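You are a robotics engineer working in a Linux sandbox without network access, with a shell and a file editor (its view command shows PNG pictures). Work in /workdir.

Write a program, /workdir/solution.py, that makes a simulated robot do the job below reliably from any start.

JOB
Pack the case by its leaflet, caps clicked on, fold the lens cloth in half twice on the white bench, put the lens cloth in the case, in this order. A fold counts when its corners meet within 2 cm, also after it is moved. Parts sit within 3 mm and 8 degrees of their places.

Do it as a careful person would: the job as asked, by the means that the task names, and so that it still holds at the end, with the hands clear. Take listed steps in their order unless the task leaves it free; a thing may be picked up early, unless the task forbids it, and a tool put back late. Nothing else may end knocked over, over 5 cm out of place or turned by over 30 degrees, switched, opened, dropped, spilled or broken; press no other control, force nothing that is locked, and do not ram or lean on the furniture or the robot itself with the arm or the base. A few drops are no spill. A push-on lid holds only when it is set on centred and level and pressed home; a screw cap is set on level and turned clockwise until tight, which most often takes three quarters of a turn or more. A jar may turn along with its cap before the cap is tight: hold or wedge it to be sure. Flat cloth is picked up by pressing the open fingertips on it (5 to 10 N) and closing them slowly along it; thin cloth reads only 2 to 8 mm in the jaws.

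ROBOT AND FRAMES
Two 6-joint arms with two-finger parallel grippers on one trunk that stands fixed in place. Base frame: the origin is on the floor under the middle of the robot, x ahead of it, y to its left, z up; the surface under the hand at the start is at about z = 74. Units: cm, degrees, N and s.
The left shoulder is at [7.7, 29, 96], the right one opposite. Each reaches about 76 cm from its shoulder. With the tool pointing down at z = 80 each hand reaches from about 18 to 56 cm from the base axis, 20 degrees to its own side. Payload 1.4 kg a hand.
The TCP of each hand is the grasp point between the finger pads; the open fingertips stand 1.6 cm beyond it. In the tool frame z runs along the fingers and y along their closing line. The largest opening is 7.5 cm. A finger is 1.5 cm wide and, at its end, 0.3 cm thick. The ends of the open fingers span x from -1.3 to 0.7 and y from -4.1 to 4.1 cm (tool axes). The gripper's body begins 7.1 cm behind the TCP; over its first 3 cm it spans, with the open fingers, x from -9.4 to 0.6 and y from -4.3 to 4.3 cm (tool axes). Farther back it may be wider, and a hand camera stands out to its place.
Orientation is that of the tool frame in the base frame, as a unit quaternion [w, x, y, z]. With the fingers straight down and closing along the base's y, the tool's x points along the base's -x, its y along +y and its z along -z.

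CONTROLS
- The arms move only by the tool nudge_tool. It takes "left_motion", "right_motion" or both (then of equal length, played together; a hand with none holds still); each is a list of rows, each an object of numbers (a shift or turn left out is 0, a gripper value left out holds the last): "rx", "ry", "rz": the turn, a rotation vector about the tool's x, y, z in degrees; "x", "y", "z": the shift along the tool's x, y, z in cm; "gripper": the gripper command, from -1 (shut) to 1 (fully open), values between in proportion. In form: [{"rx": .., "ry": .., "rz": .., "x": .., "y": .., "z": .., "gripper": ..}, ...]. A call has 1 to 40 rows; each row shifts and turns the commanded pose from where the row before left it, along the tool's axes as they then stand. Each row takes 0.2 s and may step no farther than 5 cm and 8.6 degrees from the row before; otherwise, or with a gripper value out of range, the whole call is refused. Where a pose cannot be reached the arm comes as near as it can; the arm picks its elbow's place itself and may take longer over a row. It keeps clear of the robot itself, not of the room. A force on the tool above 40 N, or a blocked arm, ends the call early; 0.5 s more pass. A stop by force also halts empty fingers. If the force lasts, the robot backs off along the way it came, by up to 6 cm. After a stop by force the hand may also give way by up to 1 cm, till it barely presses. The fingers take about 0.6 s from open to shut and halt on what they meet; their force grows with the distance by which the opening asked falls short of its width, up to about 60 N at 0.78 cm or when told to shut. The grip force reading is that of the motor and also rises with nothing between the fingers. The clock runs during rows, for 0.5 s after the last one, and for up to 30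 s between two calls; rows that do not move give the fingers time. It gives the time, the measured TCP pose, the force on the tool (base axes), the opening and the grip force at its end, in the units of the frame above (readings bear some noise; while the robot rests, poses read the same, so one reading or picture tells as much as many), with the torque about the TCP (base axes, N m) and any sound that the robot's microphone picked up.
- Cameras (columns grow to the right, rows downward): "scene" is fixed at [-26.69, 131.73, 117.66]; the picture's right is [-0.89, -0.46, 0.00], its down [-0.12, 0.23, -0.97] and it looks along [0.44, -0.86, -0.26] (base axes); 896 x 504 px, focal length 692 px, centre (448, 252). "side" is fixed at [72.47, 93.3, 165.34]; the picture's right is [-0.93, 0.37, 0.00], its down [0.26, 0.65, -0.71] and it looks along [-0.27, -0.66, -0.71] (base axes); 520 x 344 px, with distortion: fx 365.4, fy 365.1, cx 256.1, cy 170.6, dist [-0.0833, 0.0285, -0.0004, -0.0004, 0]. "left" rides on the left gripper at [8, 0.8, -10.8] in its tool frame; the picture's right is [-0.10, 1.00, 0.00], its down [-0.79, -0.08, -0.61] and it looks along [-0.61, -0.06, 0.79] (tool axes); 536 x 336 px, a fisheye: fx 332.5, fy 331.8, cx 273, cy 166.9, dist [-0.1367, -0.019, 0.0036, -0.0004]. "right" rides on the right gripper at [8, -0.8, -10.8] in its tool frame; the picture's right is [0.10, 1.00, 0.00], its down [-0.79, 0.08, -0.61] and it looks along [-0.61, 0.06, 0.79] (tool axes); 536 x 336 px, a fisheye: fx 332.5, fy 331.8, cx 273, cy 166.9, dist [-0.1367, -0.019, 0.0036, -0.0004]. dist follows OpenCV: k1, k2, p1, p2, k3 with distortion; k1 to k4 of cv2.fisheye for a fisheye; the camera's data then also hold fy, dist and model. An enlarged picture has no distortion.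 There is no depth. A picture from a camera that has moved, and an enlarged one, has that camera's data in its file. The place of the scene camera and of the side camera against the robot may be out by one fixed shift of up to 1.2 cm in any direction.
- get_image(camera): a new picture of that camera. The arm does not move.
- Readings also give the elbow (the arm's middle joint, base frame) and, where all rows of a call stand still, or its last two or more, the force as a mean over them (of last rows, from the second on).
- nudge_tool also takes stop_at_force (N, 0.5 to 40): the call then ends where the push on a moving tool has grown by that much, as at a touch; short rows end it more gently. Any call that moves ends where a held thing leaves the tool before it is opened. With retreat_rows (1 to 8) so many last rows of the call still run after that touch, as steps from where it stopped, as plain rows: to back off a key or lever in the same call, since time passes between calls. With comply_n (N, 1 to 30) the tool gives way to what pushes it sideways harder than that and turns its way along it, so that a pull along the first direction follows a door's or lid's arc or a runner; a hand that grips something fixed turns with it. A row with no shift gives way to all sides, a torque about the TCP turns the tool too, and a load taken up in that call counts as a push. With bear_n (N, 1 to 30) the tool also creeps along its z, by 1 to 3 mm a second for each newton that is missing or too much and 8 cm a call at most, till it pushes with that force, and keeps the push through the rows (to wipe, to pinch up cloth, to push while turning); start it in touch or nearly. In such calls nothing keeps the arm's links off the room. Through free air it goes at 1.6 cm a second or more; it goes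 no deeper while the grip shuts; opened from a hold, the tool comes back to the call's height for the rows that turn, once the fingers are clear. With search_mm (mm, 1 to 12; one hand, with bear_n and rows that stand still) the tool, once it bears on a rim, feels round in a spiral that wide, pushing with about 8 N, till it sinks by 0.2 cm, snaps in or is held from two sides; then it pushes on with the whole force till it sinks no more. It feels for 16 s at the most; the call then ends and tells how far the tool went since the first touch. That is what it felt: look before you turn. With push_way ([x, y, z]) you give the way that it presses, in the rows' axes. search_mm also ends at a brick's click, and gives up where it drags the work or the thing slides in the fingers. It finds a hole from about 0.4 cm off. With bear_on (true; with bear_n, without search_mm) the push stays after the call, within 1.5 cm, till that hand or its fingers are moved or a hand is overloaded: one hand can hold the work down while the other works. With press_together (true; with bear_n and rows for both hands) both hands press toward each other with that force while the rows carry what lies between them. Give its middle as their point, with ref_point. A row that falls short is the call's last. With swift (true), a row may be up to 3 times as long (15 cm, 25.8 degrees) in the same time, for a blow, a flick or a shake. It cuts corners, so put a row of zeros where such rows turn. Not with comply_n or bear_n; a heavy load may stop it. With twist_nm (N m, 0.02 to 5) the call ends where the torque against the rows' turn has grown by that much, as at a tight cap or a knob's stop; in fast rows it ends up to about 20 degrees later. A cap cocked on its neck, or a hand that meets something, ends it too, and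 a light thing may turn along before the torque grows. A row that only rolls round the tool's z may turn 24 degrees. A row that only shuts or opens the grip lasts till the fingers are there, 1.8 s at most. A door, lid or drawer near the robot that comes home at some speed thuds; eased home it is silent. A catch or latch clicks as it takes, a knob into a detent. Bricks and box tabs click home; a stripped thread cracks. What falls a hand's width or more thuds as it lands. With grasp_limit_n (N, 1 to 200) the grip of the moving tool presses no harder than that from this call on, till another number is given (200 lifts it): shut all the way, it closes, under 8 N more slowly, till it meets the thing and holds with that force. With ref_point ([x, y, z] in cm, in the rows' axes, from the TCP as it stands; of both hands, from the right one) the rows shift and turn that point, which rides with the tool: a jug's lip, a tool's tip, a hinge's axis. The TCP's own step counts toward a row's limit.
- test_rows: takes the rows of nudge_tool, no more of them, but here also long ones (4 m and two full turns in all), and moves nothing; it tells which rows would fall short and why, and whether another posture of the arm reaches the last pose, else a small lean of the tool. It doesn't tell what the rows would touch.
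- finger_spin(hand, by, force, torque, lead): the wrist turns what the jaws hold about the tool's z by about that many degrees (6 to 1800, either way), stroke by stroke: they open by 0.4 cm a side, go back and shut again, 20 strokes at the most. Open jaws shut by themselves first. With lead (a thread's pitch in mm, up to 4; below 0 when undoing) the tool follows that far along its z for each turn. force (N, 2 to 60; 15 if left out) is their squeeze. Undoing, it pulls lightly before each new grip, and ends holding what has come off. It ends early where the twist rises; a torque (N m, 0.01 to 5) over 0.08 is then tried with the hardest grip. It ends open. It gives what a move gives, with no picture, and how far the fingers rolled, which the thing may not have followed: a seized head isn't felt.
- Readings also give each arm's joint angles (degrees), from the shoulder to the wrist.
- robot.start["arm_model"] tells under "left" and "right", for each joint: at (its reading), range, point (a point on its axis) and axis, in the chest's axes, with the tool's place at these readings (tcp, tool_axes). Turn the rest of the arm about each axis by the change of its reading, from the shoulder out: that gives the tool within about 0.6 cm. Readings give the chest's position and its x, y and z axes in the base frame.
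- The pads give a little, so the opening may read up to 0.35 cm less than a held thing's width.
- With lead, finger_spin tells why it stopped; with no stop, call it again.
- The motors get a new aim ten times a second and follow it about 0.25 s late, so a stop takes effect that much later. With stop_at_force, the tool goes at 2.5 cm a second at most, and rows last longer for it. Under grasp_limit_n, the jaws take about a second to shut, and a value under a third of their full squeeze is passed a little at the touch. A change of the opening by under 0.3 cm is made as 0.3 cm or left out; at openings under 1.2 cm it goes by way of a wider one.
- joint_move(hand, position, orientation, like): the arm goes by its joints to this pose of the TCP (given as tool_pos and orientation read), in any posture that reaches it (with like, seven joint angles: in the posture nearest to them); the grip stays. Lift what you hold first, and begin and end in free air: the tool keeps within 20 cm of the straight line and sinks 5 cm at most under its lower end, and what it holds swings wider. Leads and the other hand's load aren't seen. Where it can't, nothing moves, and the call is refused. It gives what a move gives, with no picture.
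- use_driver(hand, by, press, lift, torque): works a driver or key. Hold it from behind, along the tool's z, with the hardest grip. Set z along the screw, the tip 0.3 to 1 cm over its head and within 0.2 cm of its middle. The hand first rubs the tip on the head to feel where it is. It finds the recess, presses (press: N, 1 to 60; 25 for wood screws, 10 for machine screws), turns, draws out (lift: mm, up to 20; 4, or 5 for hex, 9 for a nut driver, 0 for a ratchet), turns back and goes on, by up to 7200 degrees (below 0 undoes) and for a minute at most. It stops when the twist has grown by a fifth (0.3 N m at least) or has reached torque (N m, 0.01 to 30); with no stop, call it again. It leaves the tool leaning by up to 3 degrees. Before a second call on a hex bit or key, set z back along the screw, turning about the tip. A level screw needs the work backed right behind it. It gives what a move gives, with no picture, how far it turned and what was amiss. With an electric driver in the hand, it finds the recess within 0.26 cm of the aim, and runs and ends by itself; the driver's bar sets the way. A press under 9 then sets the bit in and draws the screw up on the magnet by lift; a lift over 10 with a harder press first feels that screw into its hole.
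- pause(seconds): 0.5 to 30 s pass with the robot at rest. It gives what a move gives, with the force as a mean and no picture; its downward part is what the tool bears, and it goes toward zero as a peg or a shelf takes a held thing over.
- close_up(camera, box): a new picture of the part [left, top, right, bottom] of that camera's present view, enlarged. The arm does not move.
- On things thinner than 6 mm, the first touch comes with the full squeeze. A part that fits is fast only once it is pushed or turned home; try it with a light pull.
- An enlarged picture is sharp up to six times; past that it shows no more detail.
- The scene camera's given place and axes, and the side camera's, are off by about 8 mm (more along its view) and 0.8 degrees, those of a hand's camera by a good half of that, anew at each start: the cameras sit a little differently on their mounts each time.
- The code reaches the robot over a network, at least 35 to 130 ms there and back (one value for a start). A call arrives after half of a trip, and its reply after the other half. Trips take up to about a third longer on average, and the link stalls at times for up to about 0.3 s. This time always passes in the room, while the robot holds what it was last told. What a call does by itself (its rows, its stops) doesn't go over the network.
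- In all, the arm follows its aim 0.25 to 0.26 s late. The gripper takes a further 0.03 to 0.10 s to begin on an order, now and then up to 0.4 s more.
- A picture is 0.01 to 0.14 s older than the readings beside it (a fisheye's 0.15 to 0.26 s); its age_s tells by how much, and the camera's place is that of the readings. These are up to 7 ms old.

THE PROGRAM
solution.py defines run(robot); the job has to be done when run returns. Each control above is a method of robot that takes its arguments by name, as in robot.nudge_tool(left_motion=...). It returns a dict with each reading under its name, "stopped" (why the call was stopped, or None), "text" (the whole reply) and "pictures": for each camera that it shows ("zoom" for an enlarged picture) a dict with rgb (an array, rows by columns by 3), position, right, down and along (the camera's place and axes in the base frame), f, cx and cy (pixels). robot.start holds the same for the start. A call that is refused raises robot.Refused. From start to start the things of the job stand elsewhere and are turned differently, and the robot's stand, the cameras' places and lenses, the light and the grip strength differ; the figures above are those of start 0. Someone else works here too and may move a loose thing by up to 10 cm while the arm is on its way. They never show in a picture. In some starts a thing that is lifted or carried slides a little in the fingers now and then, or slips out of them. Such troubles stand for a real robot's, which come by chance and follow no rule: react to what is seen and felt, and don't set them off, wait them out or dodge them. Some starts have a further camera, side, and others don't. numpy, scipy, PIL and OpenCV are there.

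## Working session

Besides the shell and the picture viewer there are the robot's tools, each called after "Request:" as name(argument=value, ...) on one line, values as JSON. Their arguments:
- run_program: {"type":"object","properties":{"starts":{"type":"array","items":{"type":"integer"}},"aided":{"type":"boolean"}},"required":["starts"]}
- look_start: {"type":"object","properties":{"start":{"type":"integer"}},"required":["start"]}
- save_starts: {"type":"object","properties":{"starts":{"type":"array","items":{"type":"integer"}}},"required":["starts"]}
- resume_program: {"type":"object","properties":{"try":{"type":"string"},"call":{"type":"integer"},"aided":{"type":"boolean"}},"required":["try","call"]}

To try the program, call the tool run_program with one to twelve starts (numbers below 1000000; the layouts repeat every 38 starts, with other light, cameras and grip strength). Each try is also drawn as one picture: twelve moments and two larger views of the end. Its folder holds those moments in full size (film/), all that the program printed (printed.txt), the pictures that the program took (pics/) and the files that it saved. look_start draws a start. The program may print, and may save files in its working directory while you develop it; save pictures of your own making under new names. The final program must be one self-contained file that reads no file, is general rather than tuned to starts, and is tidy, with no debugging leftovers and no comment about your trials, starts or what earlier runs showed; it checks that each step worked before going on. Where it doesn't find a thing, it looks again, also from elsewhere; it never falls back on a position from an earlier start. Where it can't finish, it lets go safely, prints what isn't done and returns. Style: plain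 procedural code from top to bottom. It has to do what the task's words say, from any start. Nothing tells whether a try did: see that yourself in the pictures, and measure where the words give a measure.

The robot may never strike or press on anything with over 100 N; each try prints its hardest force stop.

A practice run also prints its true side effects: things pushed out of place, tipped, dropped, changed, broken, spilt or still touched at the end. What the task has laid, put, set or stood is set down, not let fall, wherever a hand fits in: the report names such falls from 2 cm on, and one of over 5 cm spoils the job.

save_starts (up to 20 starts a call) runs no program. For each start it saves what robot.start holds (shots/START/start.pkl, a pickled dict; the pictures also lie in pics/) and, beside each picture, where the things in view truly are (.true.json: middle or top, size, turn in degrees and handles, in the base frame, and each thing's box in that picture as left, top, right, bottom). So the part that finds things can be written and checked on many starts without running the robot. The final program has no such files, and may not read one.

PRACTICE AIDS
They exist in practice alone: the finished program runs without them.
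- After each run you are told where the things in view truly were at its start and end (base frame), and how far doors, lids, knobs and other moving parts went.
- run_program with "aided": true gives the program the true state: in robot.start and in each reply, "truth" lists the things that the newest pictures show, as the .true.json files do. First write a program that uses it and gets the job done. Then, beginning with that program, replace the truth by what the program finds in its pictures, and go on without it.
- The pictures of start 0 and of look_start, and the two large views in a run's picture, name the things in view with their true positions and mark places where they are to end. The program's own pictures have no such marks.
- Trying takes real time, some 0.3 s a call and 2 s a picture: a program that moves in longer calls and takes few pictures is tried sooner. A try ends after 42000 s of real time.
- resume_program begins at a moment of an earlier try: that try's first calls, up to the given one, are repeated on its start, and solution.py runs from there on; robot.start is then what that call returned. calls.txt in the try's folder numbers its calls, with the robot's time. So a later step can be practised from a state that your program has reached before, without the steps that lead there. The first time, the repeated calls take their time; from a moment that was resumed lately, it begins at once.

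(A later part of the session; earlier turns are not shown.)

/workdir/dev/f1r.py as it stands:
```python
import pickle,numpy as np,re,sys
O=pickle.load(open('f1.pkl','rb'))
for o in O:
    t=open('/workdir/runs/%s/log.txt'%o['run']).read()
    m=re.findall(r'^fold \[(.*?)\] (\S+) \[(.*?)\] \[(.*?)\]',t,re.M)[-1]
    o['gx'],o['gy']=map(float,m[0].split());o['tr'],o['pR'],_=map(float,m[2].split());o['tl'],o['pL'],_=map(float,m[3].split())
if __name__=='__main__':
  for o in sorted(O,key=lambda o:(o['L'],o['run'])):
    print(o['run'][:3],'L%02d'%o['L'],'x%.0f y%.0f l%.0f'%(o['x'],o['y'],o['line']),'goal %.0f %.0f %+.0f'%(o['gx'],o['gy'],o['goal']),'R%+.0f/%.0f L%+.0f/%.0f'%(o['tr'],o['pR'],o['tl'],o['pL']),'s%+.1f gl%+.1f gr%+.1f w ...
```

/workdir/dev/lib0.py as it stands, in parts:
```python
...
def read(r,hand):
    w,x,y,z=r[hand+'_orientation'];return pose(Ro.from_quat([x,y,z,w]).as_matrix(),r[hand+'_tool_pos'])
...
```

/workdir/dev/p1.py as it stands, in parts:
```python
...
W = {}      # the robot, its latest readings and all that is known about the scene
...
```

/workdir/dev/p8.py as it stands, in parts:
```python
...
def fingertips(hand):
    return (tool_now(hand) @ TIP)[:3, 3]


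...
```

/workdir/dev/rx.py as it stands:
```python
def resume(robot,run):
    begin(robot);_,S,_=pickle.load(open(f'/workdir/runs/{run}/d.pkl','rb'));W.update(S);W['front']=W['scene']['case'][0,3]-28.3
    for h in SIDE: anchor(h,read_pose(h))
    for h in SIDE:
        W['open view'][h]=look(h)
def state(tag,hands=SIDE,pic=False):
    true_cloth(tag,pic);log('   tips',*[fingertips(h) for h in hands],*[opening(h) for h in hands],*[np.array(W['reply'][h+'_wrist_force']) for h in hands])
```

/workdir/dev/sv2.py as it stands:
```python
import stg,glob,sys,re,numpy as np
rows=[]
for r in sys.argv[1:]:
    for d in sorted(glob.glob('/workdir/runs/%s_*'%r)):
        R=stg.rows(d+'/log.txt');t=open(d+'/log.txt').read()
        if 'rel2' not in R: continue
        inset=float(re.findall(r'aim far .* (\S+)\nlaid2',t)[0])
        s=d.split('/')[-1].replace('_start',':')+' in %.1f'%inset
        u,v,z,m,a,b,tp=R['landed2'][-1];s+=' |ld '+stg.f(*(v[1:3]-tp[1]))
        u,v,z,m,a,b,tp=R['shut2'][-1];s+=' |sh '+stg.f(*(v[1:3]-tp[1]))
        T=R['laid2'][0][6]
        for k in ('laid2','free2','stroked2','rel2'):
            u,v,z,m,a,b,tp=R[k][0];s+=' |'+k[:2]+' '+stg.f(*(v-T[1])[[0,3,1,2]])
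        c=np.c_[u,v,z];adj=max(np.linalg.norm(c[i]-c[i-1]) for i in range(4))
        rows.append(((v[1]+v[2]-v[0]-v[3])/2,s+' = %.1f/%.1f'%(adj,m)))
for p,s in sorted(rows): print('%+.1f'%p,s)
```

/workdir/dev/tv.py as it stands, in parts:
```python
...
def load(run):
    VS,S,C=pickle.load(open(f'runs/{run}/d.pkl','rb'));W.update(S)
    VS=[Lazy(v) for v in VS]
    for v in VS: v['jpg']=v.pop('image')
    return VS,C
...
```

```bash
cd /workdir/dev; sed -i "s/inset=float(re.findall(r'aim far .\* (\\\\S+)\\\\nlaid2',t)\[0\])/inset=float(re.findall(r'aim far .* (\\\\S+)\\\\n',t[:t.index('laid2')])[-1])/" sv2.py; grep -n inset= sv2.py; python3 sv2.py 124 125 128
```

```text
7:        inset=float(re.findall(r'aim far .* (\S+)\n',t[:t.index('laid2')])[-1])
-1.9 124:4407 in 3.0 |ld +1.4 +1.6 |sh +.6 +.9 |la +2.9 +2.1 +.6 +.9 |fr +2.9 +2.1 +.4 +1.2 |st +3.1 +2.3 +.6 +1.6 |re +2.8 +2.0 +.2 +.8 = 2.9/2.9
-0.6 124:4377 in 2.9 |ld +.7 +1.8 |sh +1.0 +1.8 |la +1.8 +1.4 +.9 +1.6 |fr +1.8 +1.4 +.8 +1.5 |st +2.0 +1.5 +1.1 +1.7 |re +1.2 +.9 +.2 +.7 = 1.6/1.9
-0.4 124:4392 in 2.9 |ld +1.1 +1.2 |sh -.2 +.6 |la +.9 +.5 -.2 +.5 |fr +.9 +.4 +.3 +.4 |st +.9 +.5 +.4 +.6 |re +.8 +.4 +.2 +.2 = 1.5/2.1
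-0.3 124:4381 in 3.2 |ld +2.1 +2.1 |sh +1.9 +2.1 |la +2.4 +1.9 +1.6 +1.8 |fr +2.5 +1.9 +2.1 +1.9 |st +2.5 +2.0 +2.0 +1.9 |re +2.1 +1.8 +1.7 +1.5 = 1.3/1.9
-0.3 124:4396 in 2.9 |ld +2.2 +2.2 |sh +1.8 +2.2 |la +3.0 +2.7 +2.1 +2.4 |fr +3.0 +2.7 +2.3 +2.4 |st +3.1 +2.7 +2.5 +2.8 |re +3.0 +2.7 +2.4 +2.6 = 1.1/1.3
-0.3 125:4477 in 3.5 |ld +2.1 +2.2 |sh +1.5 +1.4 |la +2.4 +1.2 +1.3 +1.2 |fr +2.4 +1.2 +1.5 +1.5 |st +2.4 +1.2 +1.5 +1.7 |re +1.4 +.2 +.4 +.7 = 1.3/1.3
-0.2 125:4472 in 2.8 |ld +2.2 +2.3 |sh +1.6 +1.6 |la +2.3 +2.1 +1.6 +1.8 |fr +2.3 +2.1 +1.9 +1.7 |st +2.2 +1.9 +1.9 +2.0 |re +1.5 +1.2 +1.1 +1.1 = 1.5/1.7
-0.2 125:4462 in 3.4 |ld +2.3 +2.5 |sh +2.0 +2.4 |la +2.9 +2.6 +2.1 +2.4 |fr +2.9 +2.6 +2.4 +2.5 |st +3.0 +2.6 +2.6 +2.8 |re +3.0 +2.6 +2.6 +2.7 = 1.2/1.2
-0.2 128:5199 in 3.3 |ld +2.0 +2.1 |sh +1.5 +1.7 |la +2.5 +2.2 +1.2 +1.4 |fr +2.5 +2.2 +2.0 +2.2 |st +2.4 +2.1 +2.0 +2.3 |re +1.7 +1.4 +1.3 +1.5 = 1.1/1.3
-0.1 128:5172 in 2.9 |ld +1.9 +2.4 |sh +1.9 +2.0 |la +2.6 +2.0 +1.8 +1.9 |fr +2.6 +2.0 +1.6 +1.7 |st +2.9 +2.3 +2.4 +2.6 |re +2.4 +1.8 +1.9 +2.1 = 1.2/1.3
-0.1 128:5201 in 3.3 |ld +1.9 +2.3 |sh +1.5 +1.4 |la +1.8 +1.5 +1.5 +1.3 |fr +1.8 +1.5 +1.4 +1.1 |st +2.2 +1.9 +1.9 +2.4 |re +1.9 +1.6 +1.4 +1.9 = 1.1/1.1
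-0.0 124:4374 in 3.0 |ld +2.4 +2.3 |sh +1.6 +2.2 |la +2.6 +1.8 +1.6 +2.2 |fr +2.7 +1.9 +2.1 +2.5 |st +2.6 +1.9 +2.0 +2.6 |re +1.8 +1.3 +1.3 +1.7 = 1.3/1.5
-0.0 128:5190 in 3.1 |ld +.4 +.6 |sh -.1 +.5 |la +1.0 +.8 -.2 +.5 |fr +.9 +.7 +.7 +.7 |st +.8 +.5 +.7 +.7 |re +.5 +.3 +.4 +.3 = 1.7/1.8
-0.0 124:4401 in 3.0 |ld +1.8 +1.9 |sh +1.2 +.8 |la +2.5 +1.1 +1.1 +.8 |fr +2.5 +1.1 +1.7 +1.4 |st +2.7 +1.2 +2.1 +1.9 |re +2.5 +1.1 +1.9 +1.7 = 1.4/1.5
+0.0 125:4468 in 3.2 |ld +1.7 +1.7 |sh +.5 +.9 |la +1.3 +.6 +.6 +.8 |fr +1.3 +.6 +1.0 +.9 |st +1.0 +.4 +.7 +.7 |re +.6 +.0 +.3 +.3 = 1.4/1.8
+0.1 124:4386 in 3.1 |ld +2.1 +2.3 |sh +1.6 +2.1 |la +2.4 +2.0 +1.4 +1.8 |fr +2.4 +2.0 +2.0 +2.3 |st +2.6 +2.1 +2.3 +2.5 |re +1.7 +1.3 +1.4 +1.8 = 1.3/1.4
+0.1 125:4455 in 3.0 |ld +1.9 +2.0 |sh +1.9 +2.1 |la +1.8 +1.6 +1.8 +2.0 |fr +1.8 +1.6 +1.8 +2.0 |st +1.6 +1.4 +1.5 +1.8 |re +1.0 +.8 +.8 +1.2 = 1.4/1.4
+0.1 124:4400 in 3.2 |ld +1.8 +2.2 |sh +1.7 +2.2 |la +2.4 +2.2 +1.4 +1.9 |fr +2.4 +2.2 +2.1 +2.4 |st +2.3 +2.1 +2.2 +2.5 |re +1.6 +1.4 +1.5 +1.7 = 1.4/1.6
+0.1 128:5205 in 3.0 |ld +1.9 +2.1 |sh +1.4 +2.0 |la +2.5 +1.9 +1.3 +1.9 |fr +2.5 +1.9 +1.9 +2.2 |st +2.3 +1.7 +1.9 +2.6 |re +1.7 +1.1 +1.2 +1.9 = 1.5/1.5
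+0.1 124:4398 in 3.1 |ld +2.3 +2.5 |sh +1.9 +2.2 |la +2.6 +1.7 +1.9 +2.3 |fr +2.6 +1.7 +2.3 +2.5 |st +2.5 +1.7 +2.2 +2.4 |re +2.1 +1.3 +1.7 +2.0 = 1.5/1.5
+0.2 128:5177 in 2.9 |ld +2.2 +2.4 |sh +1.7 +2.1 |la +2.2 +2.4 +1.7 +2.1 |fr +2.2 +2.4 +2.4 +2.4 |st +1.8 +2.0 +2.1 +2.3 |re +1.5 +1.7 +1.7 +1.9 = 1.2/1.3
+0.2 128:5184 in 2.9 |ld +2.2 +2.3 |sh +1.9 +2.3 |la +2.3 +2.0 +1.8 +2.2 |fr +2.3 +2.0 +2.1 +2.1 |st +2.7 +2.3 +2.7 +2.8 |re +2.1 +1.8 +2.1 +2.2 = 1.3/1.6
+0.3 128:5194 in 2.7 |ld +2.1 +2.4 |sh +1.8 +2.4 |la +2.7 +2.1 +2.0 +2.5 |fr +2.7 +2.1 +2.4 +2.7 |st +2.3 +1.7 +2.0 +2.4 |re +1.6 +1.0 +1.3 +1.8 = 1.5/1.5
+0.3 125:4474 in 3.1 |ld +2.4 +2.4 |sh +2.2 +2.3 |la +2.5 +1.9 +2.1 +2.3 |fr +2.5 +1.9 +2.4 +2.5 |st +2.3 +1.7 +2.3 +2.5 |re +2.1 +1.6 +2.1 +2.2 = 1.4/1.4
+0.4 124:4379 in 3.0 |ld +2.2 +2.3 |sh +1.7 +2.1 |la +2.3 +2.1 +1.6 +2.0 |fr +2.3 +2.2 +2.3 +2.4 |st +2.0 +1.9 +2.3 +2.6 |re +.9 +.9 +1.1 +1.5 = 1.4/1.5
+0.5 125:4479 in 3.1 |ld +2.1 +2.2 |sh +1.7 +2.0 |la +2.2 +1.9 +1.6 +1.9 |fr +2.2 +1.9 +2.2 +2.3 |st +2.8 +2.4 +3.1 +3.3 |re +1.7 +1.4 +2.0 +2.1 = 1.3/1.3
+0.5 124:4403 in 3.4 |ld +2.3 +2.6 |sh +1.9 +2.4 |la +2.4 +1.9 +1.9 +2.4 |fr +2.4 +1.9 +2.5 +2.6 |st +2.3 +1.8 +2.5 +2.7 |re +2.1 +1.6 +2.3 +2.5 = 1.5/1.5
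+0.5 125:4407 in 2.8 |ld +1.8 +1.8 |sh +1.3 +1.6 |la +1.3 +.6 +1.1 +1.3 |fr +1.3 +.6 +1.4 +1.4 |st +1.3 +.6 +1.4 +1.7 |re +.9 +.2 +1.0 +1.2 = 1.6/1.6
+0.6 125:4457 in 3.2 |ld +1.8 +1.9 |sh +1.8 +2.1 |la +2.2 +2.0 +1.7 +2.0 |fr +2.2 +2.0 +2.4 +2.3 |st +2.0 +1.8 +2.3 +2.6 |re +1.9 +1.8 +2.3 +2.5 = 1.5/1.6
+0.6 128:5175 in 2.8 |ld +1.8 +1.6 |sh -1.0 +1.3 |la +1.0 +.9 -.8 +1.5 |fr +1.0 +.9 +1.4 +1.3 |st +1.0 +1.0 +1.6 +1.4 |re +.5 +.5 +1.0 +1.2 = 6.3/6.4
+0.8 125:4476 in 2.9 |ld +2.0 +2.3 |sh +1.7 +1.5 |la +2.0 +1.7 +1.6 +1.5 |fr +2.0 +1.7 +2.4 +2.3 |st +2.8 +2.4 +3.4 +3.5 |re +2.6 +2.3 +3.2 +3.3 = 1.1/1.2
+1.1 128:5198 in 3.0 |ld +2.3 +2.4 |sh +1.9 +2.3 |la +2.2 +1.6 +1.8 +2.1 |fr +2.2 +1.6 +2.8 +2.6 |st +2.3 +1.7 +3.0 +3.2 |re +1.6 +1.0 +2.3 +2.4 = 1.9/1.9
+1.1 125:4450 in 2.8 |ld +2.3 +2.2 |sh +2.0 +2.3 |la +2.1 +1.4 +2.0 +2.3 |fr +2.1 +1.4 +2.6 +2.6 |st +2.0 +1.3 +2.7 +2.8 |re +1.2 +.6 +1.9 +2.1 = 2.0/2.0
+1.3 128:5179 in 3.3 |ld +1.8 +2.0 |sh +1.2 +1.7 |la +2.3 +.5 +1.2 +1.6 |fr +2.2 +.4 +2.2 +2.2 |st +2.0 +.1 +2.3 +2.7 |re +1.5 -.5 +1.5 +2.2 = 2.8/2.8
+1.4 128:5196 in 3.0 |ld +1.9 +2.5 |sh +1.5 +1.9 |la +3.3 +2.2 +1.5 +1.9 |fr +3.4 +2.3 +2.5 +2.6 |st +3.5 +2.5 +4.1 +4.5 |re +3.4 +2.4 +4.2 +4.4 = 2.4/2.4
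+2.0 125:4453 in 2.9 |ld +1.5 +1.3 |sh +.9 +1.0 |la +.9 -.4 +1.0 +.7 |fr +.9 -.4 +2.0 +1.9 |st +.9 -.4 +2.1 +2.2 |re +.0 -1.3 +1.2 +1.5 = 3.6/3.6
```

```bash
cd /workdir/dev; python3 f1.py 120 121 123 124 125 127 128 > /tmp/f1.txt; cat > f1q.py <<'E'
from f1r import *
G=[o for o in O if not o['again'] and abs(o['gl'])<3 and np.isfinite(o['all'])and abs(o['all'])<1.5]
print(len(G))
y=np.array([o['gl'] for o in G])
for k in ['x','y','line','goal','gy','tr','visl','lenl','all','tll','ill','zll','yawll','tiltll','pl','wl','asl','tsl','isl','zsl','yawsl','tiltsl','gr']:
    x=np.array([o[k] for o in G],float);print('%-7s mean %.2f sd %.2f r %.2f slope %.2f  r|.| %.2f'%(k,x.mean(),x.std(),np.corrcoef(x,y)[0,1],np.polyfit(x,y,1)[0],np.corrcoef(x,abs(y-y.mean()))[0,1]))
E
python3 f1q.py; grep -n "INSET, PAST\|^INSET" p8_v1[0-9].py p8_v2[01].py | cut -c1-150
```

```text
67
x       mean 46.83 sd 4.58 r -0.38 slope -0.03  r|.| -0.01
y       mean 17.09 sd 3.82 r 0.25 slope 0.03  r|.| -0.07
line    mean 93.38 sd 9.57 r -0.18 slope -0.01  r|.| -0.13
goal    mean 0.15 sd 6.58 r 0.36 slope 0.02  r|.| 0.26
gy      mean 10.03 sd 3.17 r 0.21 slope 0.03  r|.| -0.01
tr      mean -0.18 sd 6.04 r -0.04 slope -0.00  r|.| -0.14
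visl    mean -0.30 sd 0.50 r -0.39 slope -0.31  r|.| 0.01
lenl    mean -0.46 sd 0.26 r -0.01 slope -0.02  r|.| 0.02
all     mean 0.23 sd 0.35 r -0.27 slope -0.31  r|.| -0.12
tll     mean -0.07 sd 0.66 r -0.44 slope -0.27  r|.| -0.06
ill     mean 0.03 sd 4.20 r -0.26 slope -0.02  r|.| -0.16
zll     mean 1.06 sd 5.66 r 0.26 slope 0.02  r|.| 0.15
yawll   mean -1.72 sd 2.20 r 0.20 slope 0.04  r|.| 0.19
tiltll  mean 0.26 sd 2.27 r 0.26 slope 0.05  r|.| 0.15
pl      mean 14.50 sd 2.06 r 0.08 slope 0.01  r|.| 0.13
wl      mean 0.16 sd 0.04 r 0.27 slope 2.54  r|.| 0.17
asl     mean 0.08 sd 0.15 r -0.32 slope -0.87  r|.| 0.07
tsl     mean -0.22 sd 0.56 r -0.44 slope -0.32  r|.| 0.03
isl     mean 0.90 sd 0.13 r 0.20 slope 0.60  r|.| -0.00
zsl     mean -0.29 sd 0.15 r 0.04 slope 0.12  r|.| 0.18
yawsl   mean -2.23 sd 0.63 r -0.15 slope -0.09  r|.| 0.14
tiltsl  mean -0.74 sd 0.29 r -0.24 slope -0.33  r|.| -0.00
gr      mean -0.17 sd 0.26 r 0.04 slope 0.06  r|.| -0.03
p8_v10.py:4:INSET = 1.2                 # how far from the cloth's side the fingertips pinch
p8_v11.py:4:INSET = 1.2                 # how far from the cloth's side the fingertips pinch
p8_v12.py:4:INSET = 1.2                 # how far from the cloth's side the fingertips pinch
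p8_v13.py:4:INSET = 1.2                 # how far from the cloth's side the fingertips pinch
p8_v14.py:4:INSET = 1.2                 # how far from the cloth's side the fingertips pinch
p8_v15.py:4:INSET = 1.2                 # how far from the cloth's side the fingertips pinch
p8_v16.py:4:INSET = 1.2                 # how far from the cloth's side the fingertips pinch
p8_v17.py:4:INSET = 1.2                 # how far from the cloth's side the fingertips pinch
p8_v18.py:8:INSET, PAST, ROLL = {'left': .65, 'right': 1.2}, {'left': .07, 'right': -.13}, {'left': 15, 'right': 45}
p8_v19.py:8:INSET, PAST, ROLL = {'left': .65, 'right': 1.2}, {'left': .45, 'right': -.13}, {'left': 15, 'right': 45}
p8_v20.py:8:INSET, PAST, ROLL = {'left': .65, 'right': 1.2}, {'left': .45, 'right': -.13}, {'left': 15, 'right': 45}
p8_v21.py:8:INSET, PAST, ROLL = {'left': .65, 'right': 1.2}, {'left': .45, 'right': -.13}, {'left': 15, 'right': 45}
```

```bash
cd /workdir/dev; cat z1.py; cat y4.py | head -40; grep -n "corners" dbg.py cx.py rx.py y0.py | cut -c1-260; cat > hg2.py <<'E'
exec(open('/workdir/dev/tv.py').read().split("if __name__")[0])
VS,C=load(sys.argv[1])
for i,k in enumerate(C):
    if k and int(sys.argv[2])<=i<=int(sys.argv[3]):
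        W['reply']=k
        print(i,fingertips('left').round(1),fingertips('right').round(1),k['left_width'],k['right_width'],k['corners'].round(1).tolist() if 'corners' in k else None)
E
python3 hg2.py 128_start5179 42 72
```

```text
FR={};H=['left'];MOCK=os.getcwd().startswith('/tmp/mock');CC=[None]
_call3=call
def call(tool_name,**a):
    r=_call3(tool_name,**a)
    for t in r.get('truth',[]):
        if t['name']=='lens cloth' and 'own_corners' in t: CC[0]=(len(CALLS),np.array(t['own_corners']));CALLS[-1]['corners']=CC[0][1]
    return r
def tc(): return CC[0][1] if CC[0] and CC[0][0]==len(CALLS) else true_cloth() if 'truth' in W['robot'].start and not MOCK else None
def st(tag,pic=False):
    r=tc()
    if r is None: return
    u=FR.get('u',np.array([1.,0]))
    if FR.get('follow'): u=direction(bearing(fingertips(W['active'])[:2]-r[:,:2].mean(0))+135)
    M=np.c_[u,[-u[1],u[0]]];o=r[2,:2] if FR.get('follow') or 'o' not in FR else FR['o'];c=(r[:,:2]-o)@M;d=norm(r[:,None]-r[None])
    tp=[np.r_[(fingertips(h)[:2]-o)@M,fingertips(h)[2]-74].round(1) for h in (['left'] if not FR.get('follow') else [W['active']])]
    log(f'{tag:7s} u',c[:,0].round(1),'v',c[:,1].round(1),'z',(r[:,2]-74).round(1),'max',d.max().round(1),'w',opening('left'),opening('right'),*tp,len(CALLS))
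    if pic: scenepic(tag,r.mean(0)+[-4,-6,2],half=(85,50))
    return r
def gaps(r): return '%.1f/%.1f'%(norm(r[:,None]-r[None]).max(),norm((r[:,None]-r[None])[...,:2]).max())
_note1=note
def note(tag):
    if type(tag)==tuple:
        if tag[0]=='stage':
            log('STAGE',tag[1],'call',len(CALLS),W['reply']['time_s'],round(time.time()-T0),tag[2]);dump()
            if tag[1]=='PACKED' and 'truth' in W['robot'].start and not MOCK: verdict()
            c=tc()
            if tag[1]=='STRIP' and c is not None: c=c[:,:2];FR.update(u=unit(c[0]+c[3]-c[1]-c[2]),o=c[2]);st('strip')
            if tag[1]=='PACKET': FR['follow']=1
        elif tag[0]=='scoop':
            _,t,ends,way=tag;way=np.r_[way,0];r=tc();c=np.zeros((4,3)) if r is None else np.c_[(r[:,:2]-FR['o'])@np.c_[FR['u'],[-FR['u'][1],FR['u'][0]]],r[:,2]-74]
            log('  ',t,*['| %.1f %.1f %.1f'%((fingertips(h)-(ends[h]@TIP)[:3,3])@way+opening(h)/2,np.degrees(tool_now(h)[2,1]*np.sign(tool_now(h)[:3,1]@way)),opening(h)) for h in SIDE if h in ends],c[:,int(abs(way[1])>.7)].round(1),c[1:3,2].round(1))
        elif tag[0] in('fold','drag','aim','cost') or tag[0]=='pair' and tag[1]>6: log(*tag)
        else: _note1(tag)
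    elif tag.endswith('2') or tag in('nipped','left','dragged'):
        r=st(tag,tag in FR.get('pics',('rel2','end2')))
        if tag in('rel2','end2','left') and r is not None: print(tag,gaps(r),end=' ')
    elif tag=='rel':
        c=tc()
        if c is None: return
        U=unit((c[1]+c[2]-c[0]-c[3])[:2]);u,v=c[:,:2]@U,c[:,:2]@direction(bearing(U)-90)
        print('fold 1 gap %.1f %.1f shear %.1f %.1f'%(v[0]-v[3],v[1]-v[2],u[0]-u[3],u[1]-u[2]),end=' ')
T0=time.time()
if MOCK:
    def cloth_share(*a): return 0
    def pack_case(_p=pack_case):
        if os.environ.get('PACK'): return _p()
        for n in ORDER: W['scene'][n]=goal_of(n)
    def slide(piece,goal,goal_line,_s=slide): _s(piece,goal,goal_line);FR['slid']=(goal,goal_line)
    def see_cloth(hand,piece):
        if 'slid' in FR: piece=(*FR.pop('slid'),*piece[2:])
        if min(piece[2:])>18: piece=(*piece[:2],28.2,28.2)
        return spots((*piece[:2],piece[2]+.5,piece[3]+.5),np.array([-1,-1,1,1]),np.array([-1,1,1,-1]))
NAMES={'polish tin':'tin','eye loupe':'loupe','lens brush':'brush','dust blower':'blower','swab tube':'swab tube','lens cleaner':'cleaner','cleaner cap':'cleaner cap','swab cap':'swab cap','polish cap':'tin cap','blue case':'case','lens cloth':'cloth'}
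TRUE={};HELD={}
_call2=call
def call(tool_name,**a):
    r=_call2(tool_name,**a);now={NAMES[t['name']]:(np.array(t['centre']),t.get('tilt',0)) for t in r.get('truth',[]) if t['name'] in NAMES}
    CALLS[-1].update(true=now,sag=dict(W['sag']))
    for n,(c,tilt) in now.items():
        if n in TRUE and not(n==HELD.get('n') and min(W['squeeze'].values())<200) and (n!='cloth' and (norm(c-TRUE[n][0])>.45 or abs(tilt-TRUE[n][1])>5) or n=='cloth' and norm(c-TRUE[n][0])>1 and 'floor' not in W): log('  MOVED',len(CALLS),n,TRUE[n][0],c,tilt,who(4),who(5))
    TRUE.update(now);return r
_send=send
def send(*a,**k):
    ok=_send(*a,**k);CALLS[-1]['command']=dict(W['command']);CALLS[-1]['by']=who(2)+' '+who(3);return ok
_fit=fit;SH={}
def fit(views,name,guess,*a):
    r=_fit(views,name,guess,*a)
    if who()=='see_part':
        SH[name]=SH.get(name,[])+[round(r[1],2)]
        if who(3)=='pick': log(f'  fit v{views[0].get("id")} {r[1]:.2f} {r[2]}',between(guess,r[0])[:3])
    return r
_plan_move=plan_move
def plan_move(name):
    r=_plan_move(name);HELD['n']=name;log(len(CALLS),W['reply']['time_s'],'PLAN',name,r[0],'pitch',heading(r[1])[1].round(),'z',r[1][2,3].round(1),heading(r[2]@r[1]).round(),heading(r[3]@r[1]).round(),'' if r[3][2,3]>74 else r[3][:2,3]);return r
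def err(name,T):
    return (apply(T,[0,0,height_of(name)/2])-W['scene']['case'][:3,3]-(TRUE[name][0]-TRUE['case'][0]+[0,0,1.2])) if name in TRUE and 'case' in TRUE else np.zeros(3)
def tiltof(T): return round(np.degrees(np.arccos(min(T[2,2],1))))
_note0=note
def note(tag):
    k=tag[0]
    if k=='held':
        _,name,seen,goal,n=tag;log(f'  held c{len(CALLS)} v{len(VIEWS)-1} n{n}',*SH.pop(name,[])[:4],between(goal,seen)[:3],between(goal,seen)[3:5].round(),'err',err(name,seen),'tilt',TRUE.get(name,[0,0])[1],'grip',between(inv(HELD['g']),inv(W['grip']))[[0,2,4]].round(1))
    elif k=='up': HELD['g']=W['grip'];SH.clear()
    elif k=='down': pass
    elif k in('tap','rub'):
        _,hand,name,goal=tag;m=-(goal[:3,:3].T@miss_of(hand,goal,W['grip'])[:3]);log('   ',k,len(CALLS),m,*([round(TRUE[name][0][2]-SEAT[name],1),TRUE[name][1]] if name in TRUE else []))
    elif k=='search':
        if tag[2]>.3: log('  search',tag[1],round(tag[2],2),round(tag[3],2),tag[4],tag[5][:3,2:].T.ravel().round(1))
    elif k=='in': log('  IN',tag[2][2].round(2))
    elif k=='clicked': log(' ',*tag)
    elif k=='review':
        if tag[2]<.7: log('  review',tag[1],round(tag[2],2),tag[3])
cx.py:7:    c=np.array(t[0]['own_corners'])
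43 [ 29.4  47.  101. ] [48.2  8.  78.1] 7.51 4.0 [[39.4, 37.3, 74.1], [34.4, 9.7, 74.1], [62.2, 4.1, 74.1], [67.3, 31.7, 74.1]]
44 [53.  34.  80.6] [48.   7.8 77.8] 4.0 4.0 [[39.4, 37.3, 74.1], [34.4, 9.7, 74.1], [62.2, 4.1, 74.1], [67.3, 31.7, 74.1]]
46 [53.2 34.  78.2] [48.   7.8 77.8] 4.0 4.0 [[39.4, 37.3, 74.1], [34.4, 9.7, 74.1], [62.2, 4.1, 74.1], [67.3, 31.7, 74.1]]
47 [53.2 34.  78.2] [48.4  8.2 74.6] 4.0 4.29 [[39.4, 37.3, 74.1], [34.4, 9.7, 74.1], [62.2, 4.1, 74.1], [67.3, 31.7, 74.1]]
48 [53.2 34.  78.2] [48.4  8.2 74.7] 4.0 4.29 [[39.4, 37.3, 74.1], [34.4, 9.7, 74.1], [62.2, 4.1, 74.1], [67.3, 31.7, 74.1]]
49 [53.2 34.  78.2] [48.6  8.6 74.5] 4.0 4.22 [[39.4, 37.3, 74.1], [34.6, 9.6, 74.1], [62.0, 4.1, 74.1], [67.3, 31.7, 74.1]]
50 [53.2 34.  78.2] [48.5  8.5 74.2] 4.0 4.22 [[39.4, 37.3, 74.1], [34.6, 9.6, 74.1], [62.0, 4.1, 74.1], [67.3, 31.7, 74.1]]
51 [52.9 33.4 74.7] [48.5  8.5 74.2] 4.29 4.22 [[39.4, 37.3, 74.1], [34.6, 9.6, 74.1], [62.0, 4.1, 74.1], [67.3, 31.7, 74.1]]
52 [53.2 33.4 74.7] [48.5  8.5 74.2] 4.29 4.22 [[39.4, 37.3, 74.1], [34.6, 9.6, 74.1], [62.0, 4.1, 74.1], [67.3, 31.7, 74.1]]
53 [53.  33.5 74. ] [48.5  8.5 74.2] 4.29 4.22 [[39.4, 37.3, 74.1], [34.6, 9.6, 74.1], [62.0, 4.1, 74.1], [67.3, 31.7, 74.1]]
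54 [52.7 33.4 73.6] [48.5  8.5 74.2] 4.0 4.22 [[39.5, 37.3, 74.1], [34.6, 9.6, 74.1], [62.1, 4.2, 74.1], [67.0, 31.9, 74.1]]
55 [52.6 33.5 73.6] [48.5  8.5 74.2] 1.41 1.37 [[40.8, 36.9, 74.1], [36.1, 9.3, 74.1], [60.7, 4.7, 74.1], [65.6, 32.3, 74.1]]
56 [52.6 33.5 73.6] [48.6  8.5 74.5] 1.41 1.41 [[40.8, 36.9, 74.1], [36.1, 9.3, 74.1], [60.7, 4.7, 74.1], [65.6, 32.3, 74.1]]
57 [52.7 33.6 73.8] [48.6  8.6 74.4] 1.44 1.37 [[40.8, 36.9, 74.1], [36.1, 9.3, 74.1], [60.7, 4.7, 74.1], [65.6, 32.3, 74.1]]
58 [52.7 33.5 73.7] [48.7  8.6 74.4] 0.15 0.18 [[41.2, 37.0, 74.1], [36.2, 9.3, 74.1], [60.5, 4.7, 74.1], [65.4, 32.4, 74.1]]
59 [52.7 33.5 73.7] [48.7  8.6 74.7] 0.15 0.18 [[41.2, 37.0, 74.1], [36.2, 9.3, 74.1], [60.5, 4.7, 74.1], [65.4, 32.4, 74.1]]
60 [52.8 33.5 73.8] [48.7  8.6 74.7] 0.15 0.18 [[41.2, 37.0, 74.1], [36.2, 9.3, 74.1], [60.5, 4.7, 74.1], [65.4, 32.4, 74.1]]
61 [52.4 33.4 74.9] [48.7  8.5 75.9] 0.15 0.18 [[40.8, 36.8, 74.1], [36.3, 9.0, 74.1], [60.3, 4.7, 74.1], [65.0, 32.5, 74.1]]
62 [52.2 33.4 76.5] [48.8  8.5 77.6] 0.15 0.18 [[41.0, 36.6, 74.1], [37.0, 8.7, 74.1], [59.9, 4.9, 74.1], [64.3, 32.7, 74.1]]
63 [52.4 33.1 91. ] [48.7  8.7 90.5] 0.15 0.18 [[53.9, 34.9, 78.7], [47.8, 7.5, 77.8], [50.3, 6.9, 78.0], [55.0, 34.2, 79.4]]
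64 [59.2 29.7 88.8] [35.4 22.8 88.6] 0.15 0.22 [[61.6, 29.6, 76.7], [34.0, 24.1, 75.6], [34.1, 23.6, 75.0], [61.5, 29.5, 76.8]]
65 [59.2 28.5 86.3] [35.4 22.1 86. ] 0.15 0.22 [[61.7, 27.7, 74.3], [33.9, 24.7, 74.1], [34.0, 23.7, 74.1], [61.5, 26.6, 74.4]]
66 [59.2 22.7 84.3] [35.1 17.9 84. ] 0.15 0.22 [[61.0, 27.3, 74.1], [33.2, 24.7, 74.1], [33.4, 24.4, 74.1], [61.4, 25.7, 74.1]]
67 [59.5 16.9 81.2] [35.  13.7 80.8] 0.15 0.22 [[60.9, 25.5, 74.2], [32.9, 23.0, 74.1], [33.2, 23.2, 74.1], [61.2, 24.2, 74.1]]
68 [59.4 12.4 77.4] [34.8 10.5 77.6] 0.15 0.22 [[60.9, 23.6, 74.2], [32.8, 22.0, 74.1], [33.1, 22.2, 74.1], [61.2, 22.2, 74.1]]
69 [59.7  6.4 75.5] [34.8  6.2 75. ] 0.15 0.18 [[62.0, 18.1, 74.2], [33.8, 18.2, 74.1], [34.1, 18.4, 74.1], [62.2, 16.6, 74.1]]
70 [59.5  6.5 75.2] [34.9  6.6 75.3] 3.48 3.48 [[61.9, 18.1, 74.2], [33.8, 18.2, 74.1], [34.1, 18.4, 74.1], [62.2, 16.7, 74.1]]
71 [59.6  6.8 80.9] [34.8  6.5 81.1] 3.48 3.48 [[61.9, 18.1, 74.2], [33.8, 18.2, 74.1], [34.1, 18.4, 74.1], [62.2, 16.7, 74.1]]
72 [ 29.5  46.8 101.2] [34.8  6.5 81.1] 7.47 3.48 [[61.9, 18.1, 74.2], [33.8, 18.2, 74.1], [34.1, 18.4, 74.1], [62.2, 16.7, 74.1]]
```

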